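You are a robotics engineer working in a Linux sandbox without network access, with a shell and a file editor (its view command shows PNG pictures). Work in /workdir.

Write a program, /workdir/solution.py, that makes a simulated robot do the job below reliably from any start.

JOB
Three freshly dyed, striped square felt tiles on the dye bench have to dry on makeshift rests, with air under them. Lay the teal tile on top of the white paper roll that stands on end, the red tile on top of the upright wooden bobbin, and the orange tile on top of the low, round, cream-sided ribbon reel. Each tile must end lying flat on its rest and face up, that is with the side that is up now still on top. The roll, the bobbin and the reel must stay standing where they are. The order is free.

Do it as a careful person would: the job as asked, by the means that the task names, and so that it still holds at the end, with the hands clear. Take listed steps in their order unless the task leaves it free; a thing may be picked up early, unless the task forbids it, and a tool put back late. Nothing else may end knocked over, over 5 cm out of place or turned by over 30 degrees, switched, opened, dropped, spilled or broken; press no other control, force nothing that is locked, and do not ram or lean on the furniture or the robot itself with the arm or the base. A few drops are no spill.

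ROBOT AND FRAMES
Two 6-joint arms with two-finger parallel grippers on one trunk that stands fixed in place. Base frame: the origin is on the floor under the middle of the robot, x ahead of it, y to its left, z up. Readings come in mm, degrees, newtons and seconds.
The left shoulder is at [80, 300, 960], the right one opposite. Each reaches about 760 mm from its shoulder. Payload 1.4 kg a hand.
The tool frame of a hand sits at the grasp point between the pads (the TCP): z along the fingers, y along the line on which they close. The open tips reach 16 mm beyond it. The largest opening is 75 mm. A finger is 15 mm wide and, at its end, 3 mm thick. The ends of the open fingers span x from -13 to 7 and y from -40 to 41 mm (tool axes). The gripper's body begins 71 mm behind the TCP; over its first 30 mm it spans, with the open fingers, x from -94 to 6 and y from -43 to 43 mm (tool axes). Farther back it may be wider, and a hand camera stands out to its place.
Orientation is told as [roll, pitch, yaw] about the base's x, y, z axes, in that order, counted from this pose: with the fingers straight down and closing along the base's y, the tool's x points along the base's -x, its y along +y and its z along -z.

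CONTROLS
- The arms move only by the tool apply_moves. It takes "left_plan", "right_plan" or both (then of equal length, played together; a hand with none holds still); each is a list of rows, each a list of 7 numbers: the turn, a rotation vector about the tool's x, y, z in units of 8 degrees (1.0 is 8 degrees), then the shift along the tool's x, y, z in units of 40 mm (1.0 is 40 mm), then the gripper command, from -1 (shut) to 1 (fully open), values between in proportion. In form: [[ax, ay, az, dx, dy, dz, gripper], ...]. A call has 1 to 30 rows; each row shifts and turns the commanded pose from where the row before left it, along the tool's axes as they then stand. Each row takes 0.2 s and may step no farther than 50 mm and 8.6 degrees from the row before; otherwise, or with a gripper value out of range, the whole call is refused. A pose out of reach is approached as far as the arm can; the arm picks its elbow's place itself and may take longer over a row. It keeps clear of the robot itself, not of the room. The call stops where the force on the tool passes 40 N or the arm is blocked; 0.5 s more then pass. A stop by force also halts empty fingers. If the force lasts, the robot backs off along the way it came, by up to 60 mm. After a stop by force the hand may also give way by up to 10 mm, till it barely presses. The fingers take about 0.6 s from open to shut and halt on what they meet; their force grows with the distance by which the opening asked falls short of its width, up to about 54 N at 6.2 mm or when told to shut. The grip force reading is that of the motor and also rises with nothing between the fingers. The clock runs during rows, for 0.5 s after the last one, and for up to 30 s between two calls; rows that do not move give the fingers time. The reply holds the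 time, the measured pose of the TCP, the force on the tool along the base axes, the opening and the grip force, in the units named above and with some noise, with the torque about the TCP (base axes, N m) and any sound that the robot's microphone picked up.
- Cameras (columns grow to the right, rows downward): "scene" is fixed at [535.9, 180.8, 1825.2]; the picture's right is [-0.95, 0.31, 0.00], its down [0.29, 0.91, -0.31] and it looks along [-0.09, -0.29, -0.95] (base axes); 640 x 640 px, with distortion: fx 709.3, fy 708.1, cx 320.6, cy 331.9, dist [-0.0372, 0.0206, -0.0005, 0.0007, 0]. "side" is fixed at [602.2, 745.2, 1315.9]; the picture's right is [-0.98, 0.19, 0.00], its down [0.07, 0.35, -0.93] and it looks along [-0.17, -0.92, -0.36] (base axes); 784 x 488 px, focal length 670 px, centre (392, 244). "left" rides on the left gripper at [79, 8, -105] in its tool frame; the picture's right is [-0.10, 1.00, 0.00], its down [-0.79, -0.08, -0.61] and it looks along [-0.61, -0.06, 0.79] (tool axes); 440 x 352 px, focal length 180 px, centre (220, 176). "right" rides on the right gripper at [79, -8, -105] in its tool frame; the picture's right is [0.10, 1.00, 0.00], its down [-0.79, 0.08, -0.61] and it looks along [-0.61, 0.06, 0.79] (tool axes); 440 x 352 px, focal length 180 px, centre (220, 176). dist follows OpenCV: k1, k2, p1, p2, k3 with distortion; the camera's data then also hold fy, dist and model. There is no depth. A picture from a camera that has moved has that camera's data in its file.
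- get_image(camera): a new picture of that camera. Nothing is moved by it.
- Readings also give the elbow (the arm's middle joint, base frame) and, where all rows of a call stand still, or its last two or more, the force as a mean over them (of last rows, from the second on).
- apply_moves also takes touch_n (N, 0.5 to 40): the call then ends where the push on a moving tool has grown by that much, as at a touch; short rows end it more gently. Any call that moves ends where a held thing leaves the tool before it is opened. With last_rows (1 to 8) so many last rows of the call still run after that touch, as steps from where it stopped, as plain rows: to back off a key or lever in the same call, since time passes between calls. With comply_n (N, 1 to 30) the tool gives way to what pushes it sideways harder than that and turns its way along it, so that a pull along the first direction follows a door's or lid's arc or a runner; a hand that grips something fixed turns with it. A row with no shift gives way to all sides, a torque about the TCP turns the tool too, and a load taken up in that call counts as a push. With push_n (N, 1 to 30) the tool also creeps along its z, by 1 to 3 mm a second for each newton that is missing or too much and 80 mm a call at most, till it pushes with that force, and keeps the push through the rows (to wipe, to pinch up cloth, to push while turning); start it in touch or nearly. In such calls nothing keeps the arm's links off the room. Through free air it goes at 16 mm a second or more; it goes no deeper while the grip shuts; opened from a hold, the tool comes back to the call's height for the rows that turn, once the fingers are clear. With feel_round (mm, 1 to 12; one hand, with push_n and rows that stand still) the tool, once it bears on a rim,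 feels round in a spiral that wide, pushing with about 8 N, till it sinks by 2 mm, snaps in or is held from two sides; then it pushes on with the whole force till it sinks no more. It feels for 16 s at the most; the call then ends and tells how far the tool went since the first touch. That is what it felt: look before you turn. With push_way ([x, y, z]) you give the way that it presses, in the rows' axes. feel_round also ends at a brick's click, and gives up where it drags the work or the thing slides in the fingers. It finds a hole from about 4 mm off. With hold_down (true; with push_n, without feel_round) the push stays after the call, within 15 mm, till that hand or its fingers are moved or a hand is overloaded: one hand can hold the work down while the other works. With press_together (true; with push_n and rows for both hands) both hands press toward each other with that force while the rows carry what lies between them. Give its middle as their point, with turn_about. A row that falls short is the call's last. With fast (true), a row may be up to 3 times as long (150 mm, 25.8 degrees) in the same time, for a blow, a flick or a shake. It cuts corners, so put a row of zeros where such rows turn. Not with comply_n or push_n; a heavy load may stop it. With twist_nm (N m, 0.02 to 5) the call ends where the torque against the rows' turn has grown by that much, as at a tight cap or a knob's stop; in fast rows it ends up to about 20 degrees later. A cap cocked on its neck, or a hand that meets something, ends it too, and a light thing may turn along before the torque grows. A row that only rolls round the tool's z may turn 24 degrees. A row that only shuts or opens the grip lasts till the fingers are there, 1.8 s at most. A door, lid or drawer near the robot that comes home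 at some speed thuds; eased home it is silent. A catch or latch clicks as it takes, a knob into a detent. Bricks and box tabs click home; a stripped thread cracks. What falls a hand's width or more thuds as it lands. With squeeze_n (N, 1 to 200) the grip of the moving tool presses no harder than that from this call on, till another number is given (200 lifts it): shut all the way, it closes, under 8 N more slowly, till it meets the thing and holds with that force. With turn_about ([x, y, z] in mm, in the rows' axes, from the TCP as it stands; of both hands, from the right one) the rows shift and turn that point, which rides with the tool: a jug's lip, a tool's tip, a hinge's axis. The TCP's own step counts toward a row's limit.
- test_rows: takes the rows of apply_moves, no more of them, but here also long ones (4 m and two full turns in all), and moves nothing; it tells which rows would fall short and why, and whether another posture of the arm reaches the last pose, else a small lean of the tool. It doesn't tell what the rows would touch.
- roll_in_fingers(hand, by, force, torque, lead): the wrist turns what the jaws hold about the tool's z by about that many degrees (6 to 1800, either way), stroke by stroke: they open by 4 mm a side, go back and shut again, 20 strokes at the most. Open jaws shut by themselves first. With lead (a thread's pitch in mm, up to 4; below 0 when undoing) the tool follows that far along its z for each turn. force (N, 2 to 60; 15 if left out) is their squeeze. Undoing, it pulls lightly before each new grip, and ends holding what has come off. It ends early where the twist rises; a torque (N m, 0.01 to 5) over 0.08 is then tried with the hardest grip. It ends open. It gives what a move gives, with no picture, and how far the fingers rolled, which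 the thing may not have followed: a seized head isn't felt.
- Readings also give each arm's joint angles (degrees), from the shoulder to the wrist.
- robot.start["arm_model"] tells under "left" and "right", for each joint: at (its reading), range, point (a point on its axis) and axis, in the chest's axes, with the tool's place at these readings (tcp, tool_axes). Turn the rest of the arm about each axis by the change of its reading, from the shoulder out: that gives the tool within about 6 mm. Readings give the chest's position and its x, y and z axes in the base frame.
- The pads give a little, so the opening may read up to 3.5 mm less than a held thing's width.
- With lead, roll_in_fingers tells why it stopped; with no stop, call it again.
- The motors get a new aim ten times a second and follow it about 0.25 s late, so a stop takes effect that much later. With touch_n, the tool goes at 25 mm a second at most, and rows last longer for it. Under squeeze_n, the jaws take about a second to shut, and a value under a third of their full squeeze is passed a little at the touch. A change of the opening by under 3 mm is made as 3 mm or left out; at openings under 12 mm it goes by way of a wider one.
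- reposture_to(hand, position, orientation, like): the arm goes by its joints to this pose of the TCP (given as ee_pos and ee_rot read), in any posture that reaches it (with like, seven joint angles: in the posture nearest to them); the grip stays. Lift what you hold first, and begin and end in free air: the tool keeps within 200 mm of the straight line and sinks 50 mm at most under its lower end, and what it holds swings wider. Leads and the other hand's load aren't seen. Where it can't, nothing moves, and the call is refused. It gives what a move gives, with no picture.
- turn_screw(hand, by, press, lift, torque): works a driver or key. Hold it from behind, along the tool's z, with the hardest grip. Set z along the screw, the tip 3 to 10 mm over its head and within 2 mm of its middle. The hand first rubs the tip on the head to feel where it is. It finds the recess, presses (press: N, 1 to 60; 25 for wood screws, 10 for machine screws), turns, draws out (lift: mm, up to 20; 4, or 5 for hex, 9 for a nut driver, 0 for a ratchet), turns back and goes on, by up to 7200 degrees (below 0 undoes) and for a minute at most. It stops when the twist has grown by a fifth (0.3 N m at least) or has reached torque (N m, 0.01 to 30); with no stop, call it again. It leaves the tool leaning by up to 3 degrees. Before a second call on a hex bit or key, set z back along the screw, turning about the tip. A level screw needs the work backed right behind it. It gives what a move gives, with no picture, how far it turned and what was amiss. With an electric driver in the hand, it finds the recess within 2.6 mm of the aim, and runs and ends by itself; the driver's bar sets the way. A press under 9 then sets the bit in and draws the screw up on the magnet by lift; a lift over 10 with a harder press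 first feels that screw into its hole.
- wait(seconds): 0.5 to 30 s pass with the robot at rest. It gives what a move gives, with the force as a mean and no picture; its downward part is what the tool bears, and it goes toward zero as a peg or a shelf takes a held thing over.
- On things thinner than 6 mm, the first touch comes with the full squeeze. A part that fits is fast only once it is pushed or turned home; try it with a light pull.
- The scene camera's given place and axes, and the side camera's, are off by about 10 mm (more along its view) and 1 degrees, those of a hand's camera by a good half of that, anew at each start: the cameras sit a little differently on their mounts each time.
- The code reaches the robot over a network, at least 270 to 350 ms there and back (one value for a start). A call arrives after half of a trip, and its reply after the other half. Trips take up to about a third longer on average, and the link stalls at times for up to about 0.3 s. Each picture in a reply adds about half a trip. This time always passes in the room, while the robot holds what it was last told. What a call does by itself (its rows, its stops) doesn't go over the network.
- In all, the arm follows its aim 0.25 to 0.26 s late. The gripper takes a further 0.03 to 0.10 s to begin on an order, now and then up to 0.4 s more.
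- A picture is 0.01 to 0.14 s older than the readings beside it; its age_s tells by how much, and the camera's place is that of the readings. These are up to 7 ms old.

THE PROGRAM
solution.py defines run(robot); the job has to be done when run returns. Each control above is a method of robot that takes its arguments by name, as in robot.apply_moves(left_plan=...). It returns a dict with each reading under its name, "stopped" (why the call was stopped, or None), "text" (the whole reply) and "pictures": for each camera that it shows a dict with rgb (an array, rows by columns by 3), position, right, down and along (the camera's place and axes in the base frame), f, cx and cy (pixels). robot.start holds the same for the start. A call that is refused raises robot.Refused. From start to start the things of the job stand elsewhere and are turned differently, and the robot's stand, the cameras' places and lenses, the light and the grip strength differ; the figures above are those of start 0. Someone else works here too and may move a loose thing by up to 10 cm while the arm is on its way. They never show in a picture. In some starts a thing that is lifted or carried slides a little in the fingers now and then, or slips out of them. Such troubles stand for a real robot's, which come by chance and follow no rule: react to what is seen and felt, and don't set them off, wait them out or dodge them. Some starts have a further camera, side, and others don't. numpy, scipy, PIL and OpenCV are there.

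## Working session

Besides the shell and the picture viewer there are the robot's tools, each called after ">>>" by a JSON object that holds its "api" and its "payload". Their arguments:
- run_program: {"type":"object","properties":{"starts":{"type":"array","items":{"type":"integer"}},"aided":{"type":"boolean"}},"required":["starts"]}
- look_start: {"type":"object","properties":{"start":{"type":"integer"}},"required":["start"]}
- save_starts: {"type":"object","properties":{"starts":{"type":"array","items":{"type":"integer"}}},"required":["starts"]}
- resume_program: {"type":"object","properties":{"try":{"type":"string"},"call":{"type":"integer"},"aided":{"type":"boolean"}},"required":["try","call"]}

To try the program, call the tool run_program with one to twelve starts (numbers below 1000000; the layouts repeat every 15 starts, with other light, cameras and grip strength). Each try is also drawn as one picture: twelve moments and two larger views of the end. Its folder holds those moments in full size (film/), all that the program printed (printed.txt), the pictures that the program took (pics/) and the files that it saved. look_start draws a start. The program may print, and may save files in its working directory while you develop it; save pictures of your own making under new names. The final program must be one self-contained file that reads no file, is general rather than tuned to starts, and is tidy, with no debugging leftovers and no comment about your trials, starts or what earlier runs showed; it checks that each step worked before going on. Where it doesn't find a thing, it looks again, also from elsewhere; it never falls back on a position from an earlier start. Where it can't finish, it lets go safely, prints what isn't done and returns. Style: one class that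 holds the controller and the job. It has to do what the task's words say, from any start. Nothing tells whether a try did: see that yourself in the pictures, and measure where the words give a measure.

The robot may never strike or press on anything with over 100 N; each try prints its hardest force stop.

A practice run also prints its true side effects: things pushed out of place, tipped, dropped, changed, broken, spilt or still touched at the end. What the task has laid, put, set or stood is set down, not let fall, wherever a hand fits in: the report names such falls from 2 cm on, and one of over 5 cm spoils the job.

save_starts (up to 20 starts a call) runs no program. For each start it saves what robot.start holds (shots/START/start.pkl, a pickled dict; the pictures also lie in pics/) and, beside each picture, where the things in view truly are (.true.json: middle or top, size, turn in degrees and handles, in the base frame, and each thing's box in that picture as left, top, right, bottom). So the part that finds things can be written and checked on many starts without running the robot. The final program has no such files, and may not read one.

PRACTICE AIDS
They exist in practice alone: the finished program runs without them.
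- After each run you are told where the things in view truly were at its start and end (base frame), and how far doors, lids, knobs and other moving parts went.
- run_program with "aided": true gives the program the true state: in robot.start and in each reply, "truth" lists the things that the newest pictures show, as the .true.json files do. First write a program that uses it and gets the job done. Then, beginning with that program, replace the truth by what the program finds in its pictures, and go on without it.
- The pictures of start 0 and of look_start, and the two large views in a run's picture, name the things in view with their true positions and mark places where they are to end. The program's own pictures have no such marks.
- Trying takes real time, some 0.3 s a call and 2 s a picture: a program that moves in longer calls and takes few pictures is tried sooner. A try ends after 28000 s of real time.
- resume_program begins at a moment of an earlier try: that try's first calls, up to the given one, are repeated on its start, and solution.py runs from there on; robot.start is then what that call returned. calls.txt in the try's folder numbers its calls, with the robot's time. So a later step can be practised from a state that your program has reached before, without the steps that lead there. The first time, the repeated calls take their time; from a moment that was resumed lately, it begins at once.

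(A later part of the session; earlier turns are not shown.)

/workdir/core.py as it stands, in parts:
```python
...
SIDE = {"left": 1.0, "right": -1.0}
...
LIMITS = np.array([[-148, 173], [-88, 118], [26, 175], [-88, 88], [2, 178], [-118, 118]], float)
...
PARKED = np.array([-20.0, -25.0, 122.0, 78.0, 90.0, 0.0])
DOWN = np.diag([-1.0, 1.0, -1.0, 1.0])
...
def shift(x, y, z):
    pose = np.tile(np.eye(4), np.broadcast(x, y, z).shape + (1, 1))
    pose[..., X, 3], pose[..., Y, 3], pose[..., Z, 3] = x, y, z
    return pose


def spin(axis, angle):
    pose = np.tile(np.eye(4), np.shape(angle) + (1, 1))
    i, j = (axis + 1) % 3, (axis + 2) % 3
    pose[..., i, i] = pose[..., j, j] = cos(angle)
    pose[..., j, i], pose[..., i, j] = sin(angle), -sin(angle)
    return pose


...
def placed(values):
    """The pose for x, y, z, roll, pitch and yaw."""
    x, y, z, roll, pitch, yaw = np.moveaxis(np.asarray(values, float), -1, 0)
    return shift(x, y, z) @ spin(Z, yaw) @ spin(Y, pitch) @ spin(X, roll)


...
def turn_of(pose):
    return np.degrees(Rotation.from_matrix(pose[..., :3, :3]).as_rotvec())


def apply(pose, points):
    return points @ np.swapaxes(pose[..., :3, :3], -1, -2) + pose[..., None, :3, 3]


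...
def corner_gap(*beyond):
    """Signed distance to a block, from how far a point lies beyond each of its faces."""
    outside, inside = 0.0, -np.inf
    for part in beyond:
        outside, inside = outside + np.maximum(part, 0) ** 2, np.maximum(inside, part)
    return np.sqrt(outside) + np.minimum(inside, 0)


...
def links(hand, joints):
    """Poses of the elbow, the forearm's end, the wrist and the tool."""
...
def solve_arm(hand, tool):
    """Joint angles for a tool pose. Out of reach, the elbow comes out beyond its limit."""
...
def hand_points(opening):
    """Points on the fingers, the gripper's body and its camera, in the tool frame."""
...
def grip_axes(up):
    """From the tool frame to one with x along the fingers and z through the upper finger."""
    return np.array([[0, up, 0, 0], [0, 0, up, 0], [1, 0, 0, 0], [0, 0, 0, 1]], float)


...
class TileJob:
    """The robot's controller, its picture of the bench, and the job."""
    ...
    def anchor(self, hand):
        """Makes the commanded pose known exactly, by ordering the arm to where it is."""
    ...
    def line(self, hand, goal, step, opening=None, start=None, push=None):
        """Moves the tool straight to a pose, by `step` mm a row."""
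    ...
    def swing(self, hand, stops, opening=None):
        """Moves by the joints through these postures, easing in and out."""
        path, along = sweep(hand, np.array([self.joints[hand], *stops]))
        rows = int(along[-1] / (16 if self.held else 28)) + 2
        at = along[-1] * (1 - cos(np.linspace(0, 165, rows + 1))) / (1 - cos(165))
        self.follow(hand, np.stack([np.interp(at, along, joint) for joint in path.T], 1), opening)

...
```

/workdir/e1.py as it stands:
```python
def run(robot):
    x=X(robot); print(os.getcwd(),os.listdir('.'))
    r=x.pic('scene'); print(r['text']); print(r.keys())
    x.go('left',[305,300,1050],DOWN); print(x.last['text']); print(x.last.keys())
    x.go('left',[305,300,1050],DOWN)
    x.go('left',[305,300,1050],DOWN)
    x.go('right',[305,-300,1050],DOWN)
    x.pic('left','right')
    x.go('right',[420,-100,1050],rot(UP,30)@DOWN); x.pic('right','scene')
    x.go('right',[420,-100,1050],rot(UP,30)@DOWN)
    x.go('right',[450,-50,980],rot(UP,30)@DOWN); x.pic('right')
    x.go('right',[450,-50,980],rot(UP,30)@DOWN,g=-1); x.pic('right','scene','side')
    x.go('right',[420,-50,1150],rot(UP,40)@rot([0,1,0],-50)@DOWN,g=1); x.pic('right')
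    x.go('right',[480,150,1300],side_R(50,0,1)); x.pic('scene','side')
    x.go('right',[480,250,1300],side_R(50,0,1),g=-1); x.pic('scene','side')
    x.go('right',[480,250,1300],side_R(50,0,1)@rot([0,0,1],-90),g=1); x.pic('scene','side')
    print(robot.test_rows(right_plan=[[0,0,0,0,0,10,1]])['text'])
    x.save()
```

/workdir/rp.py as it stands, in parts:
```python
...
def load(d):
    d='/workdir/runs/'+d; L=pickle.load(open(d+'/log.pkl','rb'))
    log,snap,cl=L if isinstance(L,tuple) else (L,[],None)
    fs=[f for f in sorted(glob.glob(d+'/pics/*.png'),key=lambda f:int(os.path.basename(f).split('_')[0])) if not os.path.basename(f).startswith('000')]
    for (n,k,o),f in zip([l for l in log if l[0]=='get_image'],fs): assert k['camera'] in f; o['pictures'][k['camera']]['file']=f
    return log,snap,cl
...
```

```bash
cd /workdir && cat src/p4_job.py
```

```text
    # ------------------------------------------------------------------------------- planning
    # A plan holds the hand and which finger is up; where the tile's middle lies from the grasp
    # point (ahead, beside) and its turn there; and the place, heading and tilt of both handovers.

    def pinch_poses(self, plan):
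        _, _, z, roll, pitch, yaw = plan["lying"]
        tile = placed(np.stack(np.broadcast_arrays(plan["x"], plan["y"], z, roll, pitch, yaw + 0 * plan["turn"]), -1))
        far_corner = HALF * (abs(cos(plan["turn"])) + abs(sin(plan["turn"])))
        perched = z > LYING + 1 and np.hypot(roll, pitch) < 1
        return tipping(tile, plan, plan["pinch_tilt"], min(RADIUS.values()) if perched else far_corner,
                       plan["run_up"], -plan["pinch_heading"] / 2)

    def lay_poses(self, plan):
        rest, heading = REST_OF[plan["tile"]], plan["lay_heading"]
        tile = self.pose(rest) @ shift(plan["off_x"], plan["off_y"], THICK / 2) @ spin(Z, heading + plan["turn"])
        far_rim = RADIUS[rest] - plan["off_x"] * cos(heading) - plan["off_y"] * sin(heading)
        return tipping(tile, plan, plan["lay_tilt"], far_rim, BACK_OFF, plan["veer"])

    def handover_cost(self, plan, poses, opening):
        """The cost of having the fingers around the resting tile, and of their way in or out."""
        hand, without = plan["hand"], [plan["tile"]]
        cost = self.pose_cost(hand, poses.around, opening, without) + self.pose_cost(hand, poses.clear, opening, without)
        cost += self.pose_cost(hand, poses.tipped, THICK, without) / 2
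        for tool in (poses.around, shift(0, 0, opening / 2 + 3) @ poses.clear):
            cost += crowding(tile_gap(poses.tile, apply(tool, hand_points(opening))).min(-1))
        return cost + strain(self.joints_for(hand, shift(0, 0, HOVER) @ poses.tipped))

    def blocked_cost(self, plan, angle):
        return sum(20 * np.exp(-((plan[angle] - value) / 25) ** 2) for value in self.blocked[plan["tile"], angle])

    def block(self, plan, angle):
        self.blocked[plan["tile"], angle].append(plan[angle])

    def pinch_cost(self, plan):
        poses = self.pinch_poses(plan)
        pad = apply(inv(poses.tile) @ poses.around, np.array([[-3.0, 0, 0]]))[..., 0, :2]
        cost = self.handover_cost(plan, poses, plan["gape"]) + self.blocked_cost(plan, "pinch_heading")
        cost += crowding(1.5 * (plan["x"] - self.edge() - 11)) + crowding(HALF + 3 - abs(pad)).sum(-1)
        cost += crowding(self.bench_gap(apply(poses.around, hand_points(LOOSE))).min(-1))
        return cost + (plan["pinch_tilt"] / 25) ** 2 + np.maximum(plan["pinch_tilt"] - 30, 0) / 4

    def slide_cost(self, plan):
        x, y, _, _, _, yaw = self.value(plan["tile"])
        way = [shift(x + share * (plan["x"] - x), y + share * (plan["y"] - y), LYING) @ spin(Z, yaw)
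               for share in (0.25, 0.5, 0.75, 1)]
        return self.tile_cost(way, (plan["tile"], "bench")) / 4 + abs(plan["y"] - y) / 60

    def lay_cost(self, plan):
        poses = self.lay_poses(plan)
        slanted = poses.tipped @ grip_axes(plan["up"]) @ shift(plan["ahead"], plan["beside"], 0) @ spin(Z, plan["turn"])
        cost = self.handover_cost(plan, poses, plan["release"]) + self.blocked_cost(plan, "lay_heading")
        cost += 2 * self.tile_cost([slanted, poses.tile], (plan["tile"], REST_OF[plan["tile"]]))
        return cost + (plan["off_x"] ** 2 + plan["off_y"] ** 2) / 16 + (plan["lay_tilt"] / 18) ** 2

    def make_plan(self, tile, slide, grips=GRIPS):
        """Chooses the grasp together with the way to lay the tile; with `slide`, also where to draw it."""
        x, y, _, _, _, yaw = lying = self.value(tile)
        ranges = {**PINCH_RANGES, **LAY_RANGES}
        if slide:
            lying = x, y, LYING, 0, 0, yaw
            ranges.update(x=(self.edge() + 17, self.edge() + 30), y=(y - 120, y + 120))

        def whole(values):
            return {"tile": tile, "hand": hand, "up": up, "lying": lying, "x": x, "y": y,
                    "turn": yaw - values["pinch_heading"], **values}

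        def cost(values):
            plan = whole(values)
            return self.pinch_cost(plan) + self.lay_cost(plan) + (self.slide_cost(plan) if slide else 0)

        options = []
        for hand, up in grips:
            least, best = minimise(cost, ranges, self.rng, rounds=40)
            options.append({**whole(best), "cost": least})
        return min(options, key=lambda plan: plan["cost"])

    def surface(self, tile, spot):
        """The height of the tile's face at a spot, given from its middle."""
        pose = self.pose(tile)
        return pose[Z, 3] + (THICK / 2 - spot @ pose[:2, Z]) / pose[Z, Z]

    def stroke_cost(self, plan, stroke):
        """The cost of drawing the tile to its place by a spot (dx, dy) on it, with a hand's lean and roll."""
        tile, hand, lean = plan["tile"], stroke["hand"], stroke["lean"]
        middle, spot = self.value(tile)[:2], np.c_[stroke["dx"], stroke["dy"]]
        way = np.array([plan["x"], plan["y"]]) - middle
        on_tile = spot @ spin(Z, self.value(tile)[5])[:2, :2]
        cost = 3 * crowding(HALF - 5 - abs(on_tile).max(-1)) + (spot @ [way[Y], -way[X]] / norm(way) / 8) ** 2
        cost += 0.3 * crowding(plan["x"] + stroke["dx"] + 0.25 * way[X] - self.edge() - 12)
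        cost += (self.surface(tile, spot) - BENCH - THICK) / 2
        flat = [name for name in REST_OF if self.value(name)[Z] < LYING + 1]
        for share in (0, 0.5, 1):
            tool = pointing(hand, *(middle + spot + share * way).T, BENCH + THICK, lean, stroke["roll"])
            cost += self.pose_cost(hand, tool, SHUT, (tile, "bench", *flat), margin=8)
            cost += strain(self.joints_for(hand, shift(0, 0, HOVER) @ tool))
        cost += (lean / 25) ** 2 + np.maximum(lean - 25, 0) + (stroke["roll"] / 120) ** 2
        return cost + 0.7 * (hand != plan["hand"]) + self.blocked_cost(stroke, "roll")

    def plan_stroke(self, plan):
        ranges = {"dx": (-60, 60), "dy": (-60, 60), "lean": (0, 48), "roll": (-110, 110)}
        options = []
        for hand in SIDE:
            fixed = {"tile": plan["tile"], "hand": hand}
            least, best = minimise(lambda values: self.stroke_cost(plan, fixed | values), ranges, self.rng, 16, 60)
            options.append({**fixed, **best, "cost": least})
        return min(options, key=lambda stroke: stroke["cost"])

    # -------------------------------------------------------------------------------- the job

    def lookouts(self, hand):
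        """Tool poses high over the front of the bench: two that look across it, one along its edge."""
        side = SIDE[hand]
        return [shift(350, 190 * side, 1040) @ spin(Z, -15 * side) @ spin(Y, -12) @ DOWN,
                shift(360, 240 * side, 1120) @ spin(Y, -35) @ DOWN,
                shift(420, 200 * side, 1010) @ spin(Y, -8) @ spin(Z, -100 * side) @ DOWN]

    def survey(self):
        """Finds the things, the bench's edge and the clutter, and calibrates cameras and arms."""
        for hand in SIDE:
            self.line(hand, shift(-15, 0, 110) @ self.tool(hand), 30)
            self.anchor(hand)
            self.swing(hand, [PARKED], WIDE)
        shots = self.look("scene")
        for hand in SIDE:
            for tool, cameras in zip(self.lookouts(hand), ([hand], [hand], ["scene", hand])):
                self.swing(hand, [solve_arm(hand, tool)])
                shots.append(self.look(*cameras)[-1])
            if "edge" not in self.known:
                self.find_edge(shots[-1])
            self.find_fingers(hand, shots[-3:])
            self.swing(hand, [PARKED])
        self.map_clutter(shots)

    def has_moved(self, tile, before):
        change = self.value(tile) - before
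        return tile not in self.known or norm(change[:2]) > 7 or abs(sin(2 * change[5])) > sin(12)

    def draw(self, plan):
        """Presses the shut fingertips on the tile and draws it toward its place at the edge."""
        stroke = self.plan_stroke(plan)
        if stroke["cost"] > HOPELESS:
            raise Setback("no fingertip can reach it")
        try:
            self.stroke(stroke, np.array([plan["x"], plan["y"]]))
        except Setback:
            self.block(stroke, "roll")
            raise

    def stroke(self, stroke, place):
        hand, tile, spot = stroke["hand"], stroke["tile"], np.array([stroke["dx"], stroke["dy"]])
        before = self.value(tile)

        def fingertips(x, y, z):
            return pointing(hand, x, y, z, stroke["lean"], stroke["roll"])

        def over_tile(height):
            return fingertips(*self.value(tile)[:2] + spot, self.surface(tile, spot) + height)

        def tip():
            return tip_of(self.tool(hand))

        self.travel(hand, over_tile(HOVER - 10), SHUT)
        self.look("scene", hand)
        if self.has_moved(tile, before):
            return
        self.line(hand, over_tile(10), 10)
        self.line(hand, over_tile(-10), 4, push=np.zeros(3))
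        trail = np.zeros(3)
        for _ in range(5):
            way, start = np.append(place - self.value(tile)[:2], 0), tip()
            way[X] = max(way[X], self.edge() + 10 - start[X])
            if -3 < way[X] < 4 and abs(way[Y]) < 8:
                break
            goal = start + trail + way * (1 if norm(way) < 20 else 1 - 4 / norm(way))
            self.line(hand, fingertips(*goal), 4, start=fingertips(*start + trail),
                      push=PULL * way / norm(way) - [0, 0, PRESS])
            trail = np.clip(goal - tip(), -12, 12) * [1, 1, 0]
            self.assume(tile, self.value(tile) + [*0.85 * (tip() - start)[:2], 0, 0, 0, 0],
                        [10, 10, 0, 0, 0, 5] if self.is_level(tile) else ANYHOW)
            self.look("scene", hand)
            if not self.is_level(tile) or abs(apply(inv(self.pose(tile)), tip()[None])).max() > HALF - 3:
                break
        self.line(hand, fingertips(*tip() + [0, 0, HOVER]), 8)
        self.doubt(tile, [3, 3, 0, 0, 0, 2])
        self.look("scene", hand)

    def make_ready(self, tile):
        """Strokes the tile until the fingers can get around it; gives the plan for taking it."""
        wish = None
        for attempt in range(6):
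            x, y, z, _, _, yaw = self.value(tile)
            if z > LYING + 10:
                plan = self.make_plan(tile, slide=False)
                if plan["cost"] < (HOPELESS / 2 if self.is_on_bench(tile) else HOPELESS):
                    return plan
            if not self.is_on_bench(tile):
                raise Setback("it lies where it cannot be taken")
            if wish is None or abs(sin(2 * (yaw - wish["lying"][5]))) > sin(20) or abs(y - wish["y"]) > 125:
                wish = self.make_plan(tile, slide=True)
            wished = self.pinch_cost(wish) + self.lay_cost(wish)
            if wished > 2 * HOPELESS:  # up to that, the tile only brushes its rest's neighbours
                raise Setback("there is no room to take it or to lay it")
            if x < self.edge() + 35:
                plan = self.make_plan(tile, slide=False, grips=[(wish["hand"], wish["up"])] * 2)
                if plan["cost"] < 1.03 * wished + 1.5 + 2 * attempt:
                    return plan
            self.draw(wish)
            self.inspect(tile)
        raise Setback("it could not be drawn to the edge")

    def pinch(self, plan):
        """Slips the fingers around the overhang, tips the tile up and grips it."""
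        hand, tile, before = plan["hand"], plan["tile"], self.value(plan["tile"])

        def fresh_poses():
            self.look("scene", hand)
            if self.has_moved(tile, before):
                raise Setback("it has moved")
            plan["x"], plan["y"], _, _, _, yaw = plan["lying"] = self.value(tile)
            plan["turn"] = yaw - plan["pinch_heading"]
            return self.pinch_poses(plan)

        self.travel(hand, shift(0, 0, HOVER) @ self.pinch_poses(plan).clear, plan["gape"])
        self.settle(hand, fresh_poses().clear)
        poses = fresh_poses()
        if apart(self.tool(hand), poses.clear) > 4:
            self.settle(hand, poses.clear)
        self.way_out = [(hand, poses.around), (hand, poses.clear)]
        if not self.settle(hand, poses.around, 7):
            del self.way_out[0]
            self.block(plan, "pinch_heading")
            raise Setback("the fingers do not get around it")
        self.line(hand, shift(0, 0, 5) @ poses.tipped, 5, opening=LOOSE)
        self.grip(hand, SHUT)
        self.held, self.way_out = plan, []
        self.assume(tile, [plan["ahead"], plan["beside"], 0, 0, 0, plan["turn"]], [4, 4, 0.5, 1, 1, 3])
        self.line(hand, shift(0, 0, 25) @ poses.tipped, 10)

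    def check_grasp(self):
        """Feels whether the tile is still in the fingers, and looks how it sits there."""
        plan = self.held
        hand, tile = plan["hand"], plan["tile"]
        if not self.grips_something(hand):
            raise Setback("it is not in the fingers")
        self.doubt(tile, [4, 4, 0, 0, 0, 3])
        self.look("scene", hand)
        plan["ahead"], plan["beside"], _, _, _, plan["turn"] = self.value(tile)

    def replan(self, reluctance):
        """Plans the laying anew, for the tile as it is held, if that gains enough; gives its poses."""
        plan = self.held
        least, best = minimise(lambda values: self.lay_cost({**plan, **values}), LAY_RANGES, self.rng)
        if least < 0.9 * self.lay_cost(plan) - reluctance:
            plan.update(best)
        if self.lay_cost(plan) > plan["cost"] + HOPELESS:
            raise Setback("there is no room to lay it as it is held")
        return self.lay_poses(plan)

    def grips_something(self, hand):
        return self.opening[hand] == SHUT and self.width[hand] > 1.2

    def lay(self):
        """Carries the tile over its rest, sets it on the far rim and lowers its near side."""
        plan = self.held
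        hand, tile = plan["hand"], plan["tile"]
        for attempt in range(9):
            self.check_grasp()
            poses = self.replan(reluctance=attempt ** 2)
            miss = (self.tool(hand) - poses.tipped)[:3, 3]
            if norm(miss[:2]) > 15 or norm(turn_of(inv(poses.tipped) @ self.tool(hand))) > 8:
                self.way_out = []
                self.travel(hand, shift(0, 0, HOVER) @ poses.tipped)
                continue
            self.way_out = [(hand, shift(0, 0, HOVER) @ poses.tipped)]
            if norm(miss[:2]) > 5 or miss[Z] > 21:
                if norm(miss[:2]) > 4:
                    self.line(hand, shift(0, 0, miss[Z]) @ poses.tipped, 8)
                if self.settle(hand, shift(0, 0, 12) @ poses.tipped, 7):
                    continue
            else:
                self.line(hand, poses.tipped, 3)
                if apart(self.tool(hand), poses.tipped) < 10:
                    break
            self.block(plan, "lay_heading")
            self.get_clear()
        else:
            raise Setback("it could not be brought down on its rest")
        self.let_go(poses)
        self.inspect(tile)
        if not self.is_laid(tile):
            raise Setback("it does not lie flat on its rest")

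    def let_go(self, poses):
        """Lowers the near side of a tile that has touched down, draws the fingers off and looks at it."""
        hand, tile, opening = self.held["hand"], self.held["tile"], self.held["release"]
        self.held, self.way_out = None, [(hand, poses.clear), (hand, shift(0, 0, HOVER) @ poses.clear)]
        self.assume(tile, values_of(poses.tile), [5, 5, 3, 3, 3, 5])
        self.grip(hand, LOOSE)
        self.line(hand, poses.around, 3, opening=opening)
        if apart(self.tool(hand), poses.around) > 2.5:
            self.line(hand, poses.around, 3)
        self.get_clear()
        self.look("scene", hand)
        self.level(tile)

    def get_clear(self):
        while self.way_out:
            self.line(*self.way_out.pop(0), 6)

    def level(self, tile):
        """If a tile is seen to lie flat on the bench or on a rest, its height is exactly known."""
        x, y, z, roll, pitch, yaw = self.value(tile)
        tops = [self.value(rest)[Z] for rest in self.known.intersection(RADIUS)
                if norm(self.value(rest)[:2] - [x, y]) < RADIUS[rest]]
        height = max(tops, default=BENCH) + THICK / 2
        if self.sighted[tile] > 0.5 and abs(z - height) < 9 and np.hypot(roll, pitch) < 7:
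            self.assume(tile, [x, y, height, 0, 0, yaw], [3, 3, 0, 0, 0, 2])

    def is_level(self, tile):
        return tile in self.standing() and self.spread(tile)[Z] < 1e-3

    def is_on_bench(self, tile):
        return apply(self.pose(tile), tile_points())[:, Z].min() < BENCH + 10

    def is_laid(self, tile):
        rest = REST_OF[tile]
        off = self.value(tile)[:3] - self.value(rest)[:3] - [0, 0, THICK / 2]
        return rest in self.known and self.is_level(tile) and norm(off) < RADIUS[rest] - 4

    def put_back(self):
        """Sets the held tile down on a free stretch of the bench's edge."""
        def whole(values):
            return {**self.held, **values, "lying": (0, 0, LYING, 0, 0, self.held["turn"] + values["pinch_heading"])}

        hand, y = self.held["hand"], self.held["y"]
        ranges = {key: span for key, span in PINCH_RANGES.items() if key not in ("ahead", "beside")}
        ranges.update(x=(self.edge() + 17, self.edge() + 40), y=(y - 150, y + 150))
        self.held = whole(minimise(lambda values: self.pinch_cost(whole(values)), ranges, self.rng)[1])
        self.held["release"] = self.held["gape"]
        poses = self.pinch_poses(self.held)
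        self.travel(hand, shift(0, 0, 25) @ poses.tipped)
        self.line(hand, poses.tipped, 3)
        self.let_go(poses)

    def inspect(self, tile):
        """Looks again, from more and more places, until the tile's lie and its rest are known."""
        needed = {tile, REST_OF[tile]}
        if needed <= self.known and self.is_level(tile):
            return
        for lookout in (1, 0, 2):
            shots = []
            for hand in SIDE:
                self.travel(hand, self.lookouts(hand)[lookout], WIDE)
                shots += self.look(hand)
                self.park(hand)
            shots += self.look("scene")
            if needed <= self.known:
                self.find_slant(tile, shots)
                self.level(tile)
                if self.sighted[tile] > 0.5:
                    return
        raise Setback("it or its rest cannot be found")

    def recover(self):
        """Gets the hands clear and empty after a step that has failed."""
        self.read(self.robot.wait(seconds=0.5))
        if self.held and not self.grips_something(self.held["hand"]):
            tile, self.held = self.held["tile"], None
            self.assume(tile, [0] * 6, ANYHOW)
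            self.known.discard(tile)
        self.get_clear()
        for hand in SIDE:
            self.anchor(hand)
        if self.held:
            self.check_grasp()
            self.put_back()
        self.look("scene")

    def withdraw(self):
        """Parks both arms and looks over the work; a tile that does not show as expected is doubted."""
        for hand in SIDE:
            self.park(hand)
        self.look("scene")
        for tile in REST_OF:
            if self.sighted[tile] < 0.4:
                self.doubt(tile, ANYHOW)

    def move_tile(self, tile):
        self.inspect(tile)
        if not self.is_laid(tile):
            self.pinch(self.make_ready(tile))
            self.lay()

    def attempt(self, label, step, *arguments):
        """Runs a step and tells whether it went through."""
        try:
            step(*arguments)
        except Setback as setback:
            print(f"{label}: {setback}.")
            return False
        return True

    def next_tile(self):
        """The first tile that is left. After half of its tries, the others get their turn."""
        left = [tile for tile in REST_OF if not self.is_laid(tile) and self.tries[tile] < TRIES]
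        return min(left, key=lambda tile: self.tries[tile] >= TRIES / 2, default=None)

    def lay_all(self):
        """Works until a look with both arms out of the way leaves nothing to do."""
        while tile := self.next_tile():
            self.tries[tile] += 1
            if not self.attempt(f"The {tile} tile", self.move_tile, tile):
                if not any(self.attempt("Getting clear", self.recover) for _ in range(4)):
                    return
            if not self.next_tile():
                any(self.attempt("Withdrawing", self.withdraw) for _ in range(3))

    def run(self):
        if self.attempt("The survey", self.survey):
            self.lay_all()
        for tile, rest in REST_OF.items():
            if not self.is_laid(tile):
                print(f"Not done: the {tile} tile does not lie on the {rest}.")


def run(robot):
    TileJob(robot).run()
```

```bash
cd /workdir && sed -n 66,104p runs/021_start38/dbg.txt | cut -c1-330; cat src/dev.py | head -120; cat lg.py
```

```text
  assume orange [639.5  97.7 909.   -0.    0.  -50.8]
    mv#58 l n15 to [564.5 112.3 909. ] err [-0.7 -1.2  2.8] w 31.5 F [0.1, 0.3, 2.4]
    mv#59 l n3 to [564.5 112.3 909. ] err [-0.2  1.   1. ] w 31.5 F [-2.2, 1.5, 2.5]
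    mv#60 l n11 to [522.1 147.3 909. ] err [ 0.4 -0.   1. ] w 31.5 F [5.3, -2.8, -2.9]
    mv#61 l n8 to [522.1 147.3 949. ] err [ 0.3 -0.3  1.3] w 31.5 F [1.2, -0.5, -3.3]
  look16 sl ora 1,-3,-3 (1.0) tea 0,-4 (1.0) red -0,-4 (0.9) ree -1,-5 (0.0) rol 0,-3 (1.0) bob 1,-3 (1.0) edge 330.7 (0.0) 0.6s
  assume orange [642.1  98.3 909.    0.    0.  -49.2]
PLAN teal right 1 x=360.7 y=-289.2 turn=-17.1 ahead=29.6 beside=-49.7 pinch_heading=36.4 pinch_tilt=27.2 gape=55.4 run_up=35.6 lay_heading=5.4 lay_tilt=11.6 off_x=0.7 off_y=0.8 release=34.4 veer=-7.0 cost=13.1 3.9s
STROKE teal right dx=19.5 dy=-0.5 lean=22.7 roll=87.5 cost=1.6
    mv#65 l n28 to [190.7 338.6 983.8] err [1.9 0.9 2.8] w 31.5 F [2.5, -0.7, 2.6]
    mv#67 r n27 to [ 452.7 -297.3  930.7] err [ 0.1 -0.4 -2.3] w 0.0 F [-6.5, -0.1, -0.5]
  look17 sr ora -1,-3 (1.0) tea -0,-3 (0.7) red -1,-3 (0.9) ree -1,-4 (0.0) rol -1,-2 (1.0) bob -0,-2 (1.0) edge 330.3 (0.4) 1.4s
    mv#70 r n3 to [ 452.1 -296.5  910.7] err [ 0.9  0.  -0.9] w 0.0 F [3.1, 0.2, 3.9]
    mv#71 r n6 to [ 452.1 -296.5  890.7] err [ 2.1  0.2 11.4] w 0.0 F [0.3, 1.7, 8.7]
    mv#72 r n20 to [ 380.3 -293.   902.2] err [2.2 1.8 1.7] w 0.0 F [4.5, -0.6, 5.2]
  assume teal [ 377.8 -288.3  883.     0.    -0.    19.5]
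  look18 sr ora -1,-3 (1.0) tea -2,-2 (0.7) red -1,-2 (0.9) ree -2,-4 (0.0) rol -1,-2 (1.0) bob -1,-2 (1.0) edge 329.8 (0.0) 0.9s
    mv#75 r n5 to [ 369.8 -294.7  904.5] err [2.6 1.6 0.7] w 0.0 F [4.9, -1.4, 5.1]
  assume teal [ 362.9 -290.   883.     0.    -0.    20.4]
  look19 sr ora -1,-3 (1.0) tea -1,-1 (0.7) red -1,-2 (0.9) ree -2,-3 (0.0) rol -2,-2 (1.0) bob -1,-2 (1.0) edge 329.7 (0.0) 0.9s
    mv#78 r n7 to [ 371.1 -293.5  944. ] err [ 1.6 -0.5 -0.5] w 0.0 F [0.8, -0.8, -2.6]
  look20 sr ora -1,-3 (1.0) tea -2,-2 (0.7) red -1,-2 (0.9) ree -2,-3 (0.0) rol -1,-2 (1.0) bob -1,-2 (1.0) edge 329.7 (0.0) 0.8s
PLAN teal right 1 x=358.1 y=-290.9 turn=-15.4 ahead=30.0 beside=-49.3 pinch_heading=36.5 pinch_tilt=28.5 gape=55.6 run_up=35.0 lay_heading=3.0 lay_tilt=12.9 off_x=0.6 off_y=1.2 release=36.1 veer=-14.2 cost=13.0 1.7s
    mv#82 r n32 to [ 271.4 -280.   923. ] err [-1.1  1.1  0.2] w 55.5 F [0.7, 0.3, -0.5]
  look21 sr ora -3,-2 (1.0) tea -4,-1 (0.7) red -3,-1 (0.9) ree -3,-3 (0.0) rol -3,-1 (1.0) bob -2,-1 (1.0) edge 328.3 (0.0) 0.6s
  !! 85 None {'right hand out of reach, approached as far as the arm can': "row 2 (row 2: the arm would meet the robot's body; short by 4.0 mm and 0.0 degrees)"}
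SETBACK The teal tile the right arm stopped: out of reach
  look22 s ora -3,-2 (1.0) tea -4,-1 (0.7) red -3,-1 (0.9) ree -3,-3 (0.0) rol -3,-1 (1.0) bob -2,-1 (1.0) edge 328.3 (0.0) 0.3s
PLAN teal right 1 x=356.4 y=-334.2 turn=-21.2 ahead=32.6 beside=-48.9 pinch_heading=41.9 pinch_tilt=29.6 gape=55.4 run_up=35.1 lay_heading=7.7 lay_tilt=15.2 off_x=-1.0 off_y=1.4 release=43.8 veer=-19.0 cost=13.2 4.1s
PLAN teal right 1 x=356.1 y=-290.3 turn=-16.4 ahead=27.9 beside=-49.8 pinch_heading=37.2 pinch_tilt=29.8 gape=56.0 run_up=35.0 lay_heading=4.2 lay_tilt=16.4 off_x=-0.7 off_y=0.8 release=45.6 veer=-26.6 cost=13.4 2.1s
  !! 90 None {'right hand out of reach, approached as far as the arm can': "row 10 (row 10: the arm would meet the robot's body; short by 7.0 mm and 0.0 degrees)"}
SETBACK The teal tile the right arm stopped: out of reach
  look23 s ora -3,-2 (1.0) tea -4,-1 (0.7) red -3,-1 (0.9) ree -3,-3 (0.0) rol -3,-1 (1.0) bob -2,-1 (1.0) edge 328.3 (0.0) 0.4s
PLAN teal right 1 x=355.5 y=-336.5 turn=-21.2 ahead=30.4 beside=-50.0 pinch_heading=42.0 pinch_tilt=29.8 gape=55.6 run_up=35.2 lay_heading=8.6 lay_tilt=13.2 off_x=-0.1 off_y=1.2 release=40.2 veer=-24.9 cost=13.2 4.2s
PLAN teal right 1 x=356.1 y=-290.2 turn=-16.5 ahead=27.8 beside=-50.0 pinch_heading=37.3 pinch_tilt=29.9 gape=56.0 run_up=35.0 lay_heading=4.1 lay_tilt=16.0 off_x=-0.3 off_y=1.0 release=45.4 veer=-23.4 cost=13.4 1.9s
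  !! 95 None {'right hand out of reach, approached as far as the arm can': "row 8 (row 8: the arm would meet the robot's body; short by 5.0 mm and 0.0 degrees)"}
SETBACK The teal tile the right arm stopped: out of reach
  look24 s ora -3,-2 (1.0) tea -4,-1 (0.7) red -3,-1 (0.9) ree -3,-3 (0.0) rol -3,-1 (1.0) bob -2,-1 (1.0) edge 328.3 (0.0) 0.3s
PLAN red left -1 x=355.5 y=-73.6 turn=3.9 ahead=37.7 beside=44.0 pinch_heading=-43.2 pinch_tilt=30.9 gape=55.0 run_up=35.0 lay_heading=3.0 lay_tilt=5.0 off_x=-0.5 off_y=-1.7 release=45.4 veer=25.1 cost=9.8 4.2s


# ---- development wrapper
import pickle, sys, time, traceback, zlib
np.set_printoptions(precision=1, suppress=True, linewidth=200)
DROP = 0
DBG = None; SNAP = []; TIMES = {}
def dbg(*a): print(*a, file=DBG or sys.stdout, flush=True)
TRUE = {'spare till roll': 'roll', 'wooden bobbin': 'bobbin', 'ribbon reel': 'reel'}
class Rec:
    def __init__(s, r): s.r = r; s.start = r.start; s.Refused = r.Refused; s.log = [('start', {}, r.start)]; s.truth = None; s.last = r.start; s.n = 0
    def __getattr__(s, name):
        def f(**k):
            s.n += 1
            t0 = time.time()
            try: out = getattr(s.r, name)(**k); TIMES.setdefault(k.get('camera', name), []).append(time.time() - t0)
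            except s.Refused as e: dbg('REFUSED', name, e); s.log.append((name, k, str(e))); raise
            o = dict(out)
            if 'pictures' in o: o['pictures'] = {c: {**p, 'rgb': None} for c, p in o['pictures'].items()}
            s.log.append((name, k, o))
            if name == 'get_image':
                if k['camera'] == 'scene': s.truth = out.get('truth')
            else:
                s.last = out
                odd = [key for key in out if key not in s.start and key not in ('truth', 'stops so far') and 'mean' not in key and 'joints allow' not in key]
                if out['stopped'] or odd: dbg('  !!', s.n, out['stopped'], {key: out[key] for key in odd})
            return out
        return f
class Dev(TileJob):
    def look(s, *hands):
        SNAP.append((len(s.robot.log), hands, pickle.dumps({k: v for k, v in s.__dict__.items() if k not in ('robot', 'clutter')})))
        t = time.process_time(); shots = super().look(*hands); T = s.robot.truth; out = []
        T = (T['things'] if isinstance(T, dict) else T) or []
        for n in THINGS:
            if n not in s.known: out.append(n + ' ?'); continue
            v = values_of(s.pose(n)); c = [a for a in T if TRUE.get(a['name']) == n or (n in REST_OF and a['name'] == 'felted coaster')]
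            if c:
                a = min(c, key=lambda a: norm(a['centre'] - v[:3])); e = v[:3] - a['centre']
                out.append(f"{n[:3]}{'*' * s.is_held(n)} {e[0]:.0f},{e[1]:.0f}" + (f",{e[2]:.0f}" if n in REST_OF and abs(e[2]) > .5 else '') + f" ({s.sighted[n]:.1f})")
            else: out.append(f"{n[:3]}{'*' * s.is_held(n)} @{v[0]:.0f},{v[1]:.0f} ({s.sighted[n]:.1f})")
        dbg(f"  look{len(SNAP) - 1} {''.join(h[0] for h in hands)}", ' '.join(out), f"edge {s.edge():.1f} ({s.sighted['edge']:.1f}) {time.process_time() - t:.1f}s")
        return shots
    def follow(s, hand, path, opening=None, push=None):
        super().follow(hand, path, opening, push)
        dbg(f"    mv#{s.robot.n} {hand[0]} n{len(path)} to", s.tool(hand, path[-1])[:3, 3], 'err', (s.tool(hand) - s.tool(hand, path[-1]))[:3, 3], 'w', s.width[hand], 'F', s.robot.last[hand + '_ft_force'])
    def assume(s, name, values, spread):
        dbg('  assume', name, np.array(values, float)); super().assume(name, values, spread)
    def make_plan(s, *a, **k):
        t = time.process_time(); p = super().make_plan(*a, **k); dbg('PLAN', fmt(p), f'{time.process_time() - t:.1f}s'); return p
    def plan_stroke(s, *a, **k):
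        p = super().plan_stroke(*a, **k); dbg('STROKE', fmt(p)); return p
    def swing(s, hand, stops, opening=None):
        if DROP and s.held:
            if not hasattr(s, 'drops'):
                g = np.random.default_rng(zlib.crc32(s.robot.start['pictures']['scene']['position'].__repr__().encode()) + DROP)
                s.drops = {str(t): g.uniform(0.25, 1) for t in g.permutation(list(REST_OF))[:2]}
            if s.held['tile'] in s.drops:
                path, along = sweep(hand, np.array([s.joints[hand], *stops])); k = int(np.searchsorted(along, along[-1] * s.drops.pop(s.held['tile'])))
                super().swing(hand, list(path[k:0:-4][::-1])); dbg('DROP', s.held['tile'], values_of(s.pose(s.held['tile'])))
                s.grip(hand, 60); s.grip(hand, 60); s.grip(hand, SHUT); raise Setback('test drop')
        super().swing(hand, stops, opening)
    def verdict(s):
        dbg('VERDICT', [(t, s.is_laid(t)) for t in REST_OF])
    def attempt(s, label, step, *a):
        def f():
            try: step(*a)
            except Setback as e: dbg('SETBACK', label, e); raise
        return super().attempt(label, f)
    def find_slant(s, tile, shots):
        super().find_slant(tile, shots); T = s.robot.truth; T = (T['things'] if isinstance(T, dict) else T) or []
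        dbg('SLANT', tile, s.value(tile), f'({s.sighted[tile]:.1f})', [(a['centre'], a.get('tilt')) for a in T if a['name'] == 'felted coaster' and norm(a['centre'] - s.value(tile)[:3]) < 60])
    def survey(s):
        super().survey()
        for key in s.slot:
            if key not in THINGS: dbg(key, s.value(key), s.spread(key))
def fmt(p): return ' '.join(f'{k}={v:.1f}' if isinstance(v, float) else f'{v}' for k, v in p.items() if k != 'lying')
def run(robot):
    global DBG
    DBG = open('dbg.txt', 'w'); r = Rec(robot); job = Dev(r); t = time.time()
    try: job.run(); job.verdict()
    except Exception: dbg(traceback.format_exc()); print('EXC')
    dbg('END time', r.last['time_s'], 'real', round(time.time() - t), 'cpu', round(time.process_time()), {k: (len(v), round(sum(v))) for k, v in TIMES.items()})
    pickle.dump((r.log, SNAP, None if job.clutter is None else job.clutter.astype(np.float16)), open('log.pkl', 'wb'))
import sys,re
# compact log: lg.py run from to [keep-names]
L=open(f'/workdir/runs/{sys.argv[1]}/dbg.txt').read().split('\n'); a,b=int(sys.argv[2]),int(sys.argv[3]); keep=sys.argv[4].split(',') if len(sys.argv)>4 else None; k=-1
for l in L:
    m=re.match(r'  look(\d+)',l)
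    if m: k=int(m[1])
    if not a<=k<=b or l.startswith("('") : continue
    if m and keep: l=m[0]+' '+' '.join(x for x in re.findall(r'\w{3}\*? \S+ \(\S+\)',l) if x[:3] in keep)
    l=re.sub(r' F \[.*','',l); l=re.sub(r'\s+',' ',l); l=re.sub(r'(\d\d)\.\d?',r'\1',l)
    if keep and 'nomv' in keep and ('mv#' in l or 'assume' in l): continue
    print(l)
```

```bash
cd /workdir && sed -n 310,485p core.py
```

```text
def trace(shot, name, pixels, normals, reach):
    """Seeks an outline along the normals of its expected pixels; gives where, and which were found."""
    def along(steps):
        return pixels[:, None] + steps[:, None] * normals[:, None]

    steps = np.arange(-reach, reach + 1.0)
    score = np.mean([boundary(shot, name, along(steps - d), along(steps + d)) for d in (1, 2, 3)], 0)
    best = (score - 0.2 * abs(steps) / reach).argmax(1)
    found = score[np.arange(len(best)), best] > 0.6
    pixels = pixels + steps[best, None] * normals
    colours = sample(shot["rgb"], along(np.arange(-2.75, 3, 0.5))).astype(float)
    colours -= colours[:, -2:].mean(1, keepdims=True)
    contrast = colours[:, :2].mean(1, keepdims=True)
    share = np.clip((colours * contrast).sum(2) / ((contrast ** 2).sum(2) + 1e-6), 0, 1)
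    return pixels + (share.sum(1, keepdims=True) / 2 - 3) * normals, found


def finger_shift(shots, outline):
    """How far a finger shows from its expected outline: its edges stay put while the ground changes."""
    lengths = np.r_[0, np.cumsum(norm(np.diff(outline, axis=0), axis=1))]
    pixels = np.stack([np.interp(np.arange(0, lengths[-1], 1.5), lengths, axis) for axis in outline.T], 1)
    normals = np.gradient(pixels, axis=0)[:, ::-1] * [1, -1] / 1.5
    shifts = np.mgrid[-18:18.1:0.5, -18:18.1:0.5].reshape(2, -1, 1).transpose(1, 2, 0)
    score = 0
    for shot in shots:
        image = np.log(shot["rgb"].astype(np.float32) + 20)
        contrast = sample(image, shifts + pixels + normals) - sample(image, shifts + pixels - normals)
        score = score + np.sqrt(norm(contrast, axis=2)).mean(1)
    return shifts[score.argmax(), 0]


def disc_scores(shot, name, plane):
    """For a rest's top at each cell of the search grid, from 0 to 1: how well its rim fits,
    how plain it is and how free it stands, and how much bare wood shows there instead."""
    def ring(radius, count):
        angles = np.arange(count) * 360 / count
        cells = np.round(np.c_[cos(angles), sin(angles)] * radius / SEARCH_STEP).astype(int)
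        return [np.roll(plane, -cell, (0, 1)) for cell in cells]

    def values(layer, rings):
        return np.array([sample(shot[layer], pixels) for pixels in rings])

    radius = RADIUS[name]
    middle, inner, outer = ring(0.4 * radius, 4), ring(radius - 4, 18), ring(radius + 4, 18)
    rim = np.mean([boundary(shot, name, *pair) for pair in zip(inner, outer)], 0)
    plain = 1 / (1 + (values("shine", middle + ring(0.65 * radius, 12)).std(0) / 0.13) ** 4)
    free = np.minimum(values("wood", ring(radius + 22, 18)).mean(0) / 0.8, 1)
    return rim * values(name, middle).mean(0), plain * free, values("wood", middle + inner[::3]).mean(0)


def square(yaw):
    """A tile's footprint on the search grid, summing to one."""
    x, y = np.mgrid[-32:33, -32:33] * SEARCH_STEP
    inside = np.maximum(abs(x * cos(yaw) + y * sin(yaw)), abs(y * cos(yaw) - x * sin(yaw))) < HALF
    return (inside / inside.sum()).astype(np.float32)


class TileJob:
    """The robot's controller, its picture of the bench, and the job."""

    def __init__(self, robot):
        self.robot = robot
        self.rng = np.random.default_rng(0)
        self.joints, self.width = {}, {}
        self.read(robot.start)
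        self.order = dict(self.joints)  # the commanded pose, as joint angles
        self.opening = {hand: WIDE for hand in SIDE}
        self.lag = {hand: np.array([-FRICTION, FRICTION]) for hand in SIDE}
        self.mount = {hand: inv(links(hand, self.joints[hand])[-1]) @ given_pose(robot.start["pictures"][hand])
                      for hand in SIDE}
        self.mount["scene"] = given_pose(robot.start["pictures"]["scene"])
        # The filter's state: six values for each camera error, arm error and thing.
        spreads = {"scene": [8, 8, 12, 0.7, 0.7, 0.7], "edge": [0] * 6, **{name: [0] * 6 for name in THINGS}}
        for hand in SIDE:
            spreads.update({(hand, "offset"): [0.8] * 6, (hand, "play"): [0.45] * 6,
                            (hand, "tool"): [6, 6, 4, 2.5, 2.5, 2.5], (hand, "mount"): [3, 3, 4, 0.5, 0.5, 0.5]})
        self.slot = {key: slice(6 * i, 6 * i + 6) for i, key in enumerate(spreads)}
        self.state = np.zeros(6 * len(spreads))
        self.cov = np.diag(np.concatenate(list(spreads.values())) ** 2.0)
        self.looked_from = dict(self.joints)
        self.known = set()
        self.sighted = {}  # the share of each thing's outline that the last look confirmed
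        self.clutter = None  # distances to everything else on the bench
        self.held = None  # the plan of the tile that is in the fingers
        self.blocked = defaultdict(list)  # for a tile and an angle of its plan: values that met an obstacle
        self.tries = Counter()
        self.way_out = []  # hands and tool poses by which to get clear after a setback

    # ------------------------------------------------------------------------------ estimates

    def value(self, key, state=None):
        return (self.state if state is None else state)[..., self.slot[key]].copy()

    def assume(self, name, values, spread):
        """Starts a thing's estimate afresh."""
        slot = self.slot[name]
        self.state[slot] = values
        self.cov[slot, :] = self.cov[:, slot] = 0
        self.doubt(name, spread)
        self.known.add(name)

    def doubt(self, key, spread):
        self.cov[self.slot[key], self.slot[key]] += np.diag(np.square(spread))

    def spread(self, key):
        return np.sqrt(abs(np.diag(self.cov)[self.slot[key]]))

    def edge(self):
        return self.value("edge")[X]

    def is_held(self, name):
        return self.held is not None and self.held["tile"] == name

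    def standing(self):
        return [name for name in THINGS if name in self.known and not self.is_held(name)]

    def joint_error(self, hand, state=None):
        return self.value((hand, "offset"), state) + self.value((hand, "play"), state)

    def tool(self, hand, joints=None, state=None):
        """Where the tool truly is at these joint readings."""
        joints = self.joints[hand] if joints is None else joints
        return links(hand, joints + self.joint_error(hand, state))[-1] @ placed(self.value((hand, "tool"), state))

    def joints_for(self, hand, tool):
        return solve_arm(hand, tool @ inv(placed(self.value((hand, "tool"))))) - self.joint_error(hand)

    def pose(self, name, state=None):
        pose = placed(self.value(name, state))
        if self.is_held(name):
            return self.tool(self.held["hand"], state=state) @ grip_axes(self.held["up"]) @ pose
        return pose

    def camera(self, shot, state=None):
        name = shot["camera"]
        if name == "scene":
            return self.mount[name] @ placed(self.value(name, state))
        return self.tool(name, shot["joints"], state) @ self.mount[name] @ placed(self.value((name, "mount"), state))

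    def landmark(self):
        """The spot on the bench in the middle of the scene picture. All estimates drift along with it."""
        camera = self.camera({"camera": "scene"})
        return shift(*camera[:3, 3] + camera[:3, Z] * (BENCH - camera[Z, 3]) / camera[Z, Z])

    # --------------------------------------------------------------------------------- seeing

    def shoot(self, camera):
        picture = self.robot.get_image(camera=camera)["pictures"][camera]
        shot = {**picture, **colour_masks(picture), "camera": camera}
        if camera in SIDE:
            shot["joints"] = self.joints[camera] = solve_arm(camera, given_pose(picture) @ inv(self.mount[camera]))
            self.forget_play(camera)
        return shot

    def forget_play(self, hand):
        """Play and sag in the joints change as the arm moves away from where it last looked."""
        slot = self.slot[hand, "play"]
        kept = 0.97 * np.exp(-norm(self.joints[hand] - self.looked_from[hand]) / 60)
        self.state[slot] *= kept
        self.cov[slot, :] *= kept
        self.cov[:, slot] *= kept
        self.doubt((hand, "play"), [0.45 * np.sqrt(1 - kept ** 2)] * 6)
        self.looked_from[hand] = self.joints[hand]

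    def look(self, *cameras):
        """Updates all estimates from new pictures of these cameras."""
        shots = [self.shoot(camera) for camera in cameras]
        for name in self.standing():
            self.doubt(name, [1.5, 1.5, 0, 0, 0, 1.5] if name in REST_OF else [0.7, 0.7, 0, 0, 0, 0])
        if cameras[0] == "scene":  # it stands still, so what has shifted in its picture has moved
            self.seek_things([name for name in THINGS if not self.shows(shots[0], name)], shots[:1])
        before = self.state.copy(), self.cov.copy()
        self.fit(shots)
        if cameras[-1] in SIDE:
            found = self.seek_things([name for name in THINGS if not self.shows(shots[0], name)], shots)
```

```bash
cd /workdir && cat > x1.py <<'EOF'
import pickle, numpy as np, sys
from core import *
np.set_printoptions(precision=1, suppress=True, linewidth=200)
log, SNAP, clutter = pickle.load(open('runs/021_start38/log.pkl','rb'))
for n in (85, 90, 95):
    name,k,o = log[n]
    print(name, o['right_ee_pos'], o['right_ee_rot'], o['right_joint angles'], o['right_elbow'])
    q = solve_arm('right', placed([*o['right_ee_pos'], *o['right_ee_rot']]) @ DOWN)
    el, fo, wr, tool = links('right', q)
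    print(' forearm', fo[:3,3], 'wrist', wr[:3,3])
    P = np.concatenate([apply(tool, hand_points(55)), apply(wr, np.array([[0, 0, 0], [-55, 0, 0]])), apply(fo, np.array([[0, 0, 0]])), apply(el, np.array([[0, 0, 0], [-55, 0, 70], [-60, 0, 130], [-60, 0, 190]]))])
    r = np.r_[np.zeros(len(P)-7), [40]*7]
    x,y,z = P.T
    g1 = corner_gap(x-180, z-900)-r; g2 = corner_gap(np.hypot(x-60, abs(y)-300)-55, z-1010)-r
    for g in (g1,g2):
        i = np.argsort(g)[:3]; print('  ', [(int(j)-len(P), P[j], round(g[j],1)) for j in i])
print(log[85][2]['text'])
EOF
python x1.py; grep -l "test_rows" *.py; grep -rh "robot's body" runs/*/dbg.txt | wc -l; grep -rl "out of reach" runs/*/dbg.txt
```

```text
apply_moves [273.7, -281.5, 905.0] [58.3, -5.1, -51.7] [-38.0, -22.9, 0.0, 160.5, 17.0, 35.4, 24.2] [-4.9, -248.9, 1203.1]
 forearm [ 160.1 -378.1 1062.8] wrist [ 184.9 -397.5  996. ]
   [(-39, array([ 189.8, -338.9,  915.3]), np.float64(18.2)), (-40, array([ 205.1, -328.1,  903.8]), np.float64(25.4)), (-35, array([ 210.2, -364.7,  918.3]), np.float64(35.3))]
   [(-9, array([ 115.9, -273.5,  947. ]), np.float64(6.8)), (-8, array([ 129.7, -258.8,  979.2]), np.float64(26.0)), (-11, array([ 140.9, -277.7,  938.1]), np.float64(28.9))]
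apply_moves [275.6, -281.5, 917.5] [57.3, -5.6, -50.7] [-36.9, -24.7, 0.0, 157.3, 22.2, 36.4, 23.6] [-12.2, -246.1, 1200.1]
 forearm [ 164.4 -378.5 1078.2] wrist [ 189.4 -397.3 1011.3]
   [(-39, array([ 192.7, -340. ,  929.5]), np.float64(32.2)), (-40, array([ 207.8, -329.2,  917.7]), np.float64(32.9)), (-54, array([ 217.7, -322. ,  899.7]), np.float64(37.7))]
   [(-9, array([ 118. , -275.2,  960.7]), np.float64(8.1)), (-8, array([ 131.9, -259.8,  992.5]), np.float64(27.4)), (-11, array([ 143. , -279.2,  951.7]), np.float64(30.6))]
apply_moves [275.8, -282.2, 917.5] [57.1, -5.9, -50.6] [-36.9, -24.7, 0.0, 157.1, 22.5, 36.6, 23.2] [-12.2, -246.1, 1200.1]
 forearm [ 164.7 -378.7 1078.9] wrist [ 189.7 -397.5 1011.9]
   [(-39, array([ 193. , -340.8,  929.8]), np.float64(32.6)), (-40, array([ 208.1, -330. ,  918. ]), np.float64(33.3)), (-54, array([ 218. , -322.9,  899.9]), np.float64(38.0))]
   [(-9, array([ 118.1, -275.8,  960.5]), np.float64(8.0)), (-8, array([ 132. , -260.2,  992.2]), np.float64(27.3)), (-11, array([ 143.2, -279.9,  951.6]), np.float64(30.6))]
time_s: 194.7
left_ee_pos: [189.7, 347.4, 988.5]
left_ee_rot: [0.0, -6.2, 20.0]
left_ft_force: [2.5, -0.2, 1.9]
left_torque: [0.04, 0.05, 0.05]
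left_grip_width: 31.5
left_grasp_force: 0.0
left_joint angles: [-20.1, -25.6, 0.0, 121.6, 77.8, 90.0, -0.1]
left_elbow: [-27.9, 268.1, 1197.9]
right_ee_pos: [273.7, -281.5, 905.0]
right_ee_rot: [58.3, -5.1, -51.7]
right_ft_force: [-0.3, 1.1, 1.7]
right_torque: [0.0, 0.02, 0.01]
right_grip_width: 55.5
right_grasp_force: 0.0
right_joint angles: [-38.0, -22.9, 0.0, 160.5, 17.0, 35.4, 24.2]
right_elbow: [-4.9, -248.9, 1203.1]
right hand out of reach, approached as far as the arm can: row 2 (row 2: the arm would meet the robot's body; short by 4.0 mm and 0.0 degrees)
right joints allow a turn about the tool's z of: [80.0, 0.0]
chest position: [-0.1, 0.0, 960.1]
chest axes: [[1.0, 0.0, 0.0], [0.0, 1.0, 0.0], [0.0, 0.0, 1.0]]
e1.py
6
runs/021_start23/dbg.txt
runs/021_start38/dbg.txt
```

```bash
cd /workdir && grep -n -B3 -A6 "test_rows" e1.py | head -60; cat mk.sh
cat > x2_tail.py <<'EOF'


def run(robot):
    import pickle
    job = TileJob(robot); rng = np.random.default_rng(1); out = []
    for hand in SIDE:
        job.line(hand, shift(-15, 0, 110) @ job.tool(hand), 30); job.anchor(hand); job.swing(hand, [PARKED], 55)
    while len(out) < 900:
        hand = rng.choice(list(SIDE)); up = rng.choice([1, -1])
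        tool = shift(rng.uniform(220, 380), rng.uniform(-480, 480), rng.uniform(875, 1000)) @ spin(Z, rng.uniform(-90, 90)) @ spin(Y, rng.uniform(0, 50)) @ grip_axes(up).T
        q = solve_arm(hand, tool)
        if (q < LIMITS[:, 0] + 2).any() or (q > LIMITS[:, 1] - 2).any(): continue
        el, fo, wr, _ = links(hand, q)
        P = np.concatenate([apply(tool, hand_points(55)), apply(wr, np.array([[0, 0, 0], [-55, 0, 0]])), apply(fo, np.array([[0, 0, 0]])), apply(el, np.array([[0, 0, 0], [-55, 0, 70], [-60, 0, 130], [-60, 0, 190]]))])
        r = np.r_[np.zeros(len(P) - 7), [40] * 7]; x, y, z = P.T
        g = min((corner_gap(x - 180, z - 900) - r).min(), (corner_gap(np.hypot(x - 60, abs(y) - 300) - 55, z - 1010) - r).min())
        if g < -15 or (g > 40 and rng.random() > 0.12): continue
        step = inv(links(hand, job.order[hand])[-1]) @ tool
        row = [*turn_of(step) / 8, *step[:3, 3] / 40, 2 * 55 / 75 - 1]
        try: text = robot.test_rows(**{f"{hand}_plan": [[float(v) for v in row]]})["text"]
        except robot.Refused as e: text = 'REFUSED ' + str(e)
        out.append((str(hand), q, g, text))
    pickle.dump(out, open('tests.pkl', 'wb'))
EOF
cat core.py x2_tail.py > solution.py
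```

```text
14-    x.go('right',[480,150,1300],side_R(50,0,1)); x.pic('scene','side')
15-    x.go('right',[480,250,1300],side_R(50,0,1),g=-1); x.pic('scene','side')
16-    x.go('right',[480,250,1300],side_R(50,0,1)@rot([0,0,1],-90),g=1); x.pic('scene','side')
17:    print(robot.test_rows(right_plan=[[0,0,0,0,0,10,1]])['text'])
18-    x.save()
cd /workdir; cat src/p1_head.py src/p2_see.py src/p3_move.py src/p4_job.py > core.py; cat core.py src/dev.py > devsol.py
if [ "$1" = final ]; then cp core.py solution.py; else cp devsol.py solution.py; fi
```

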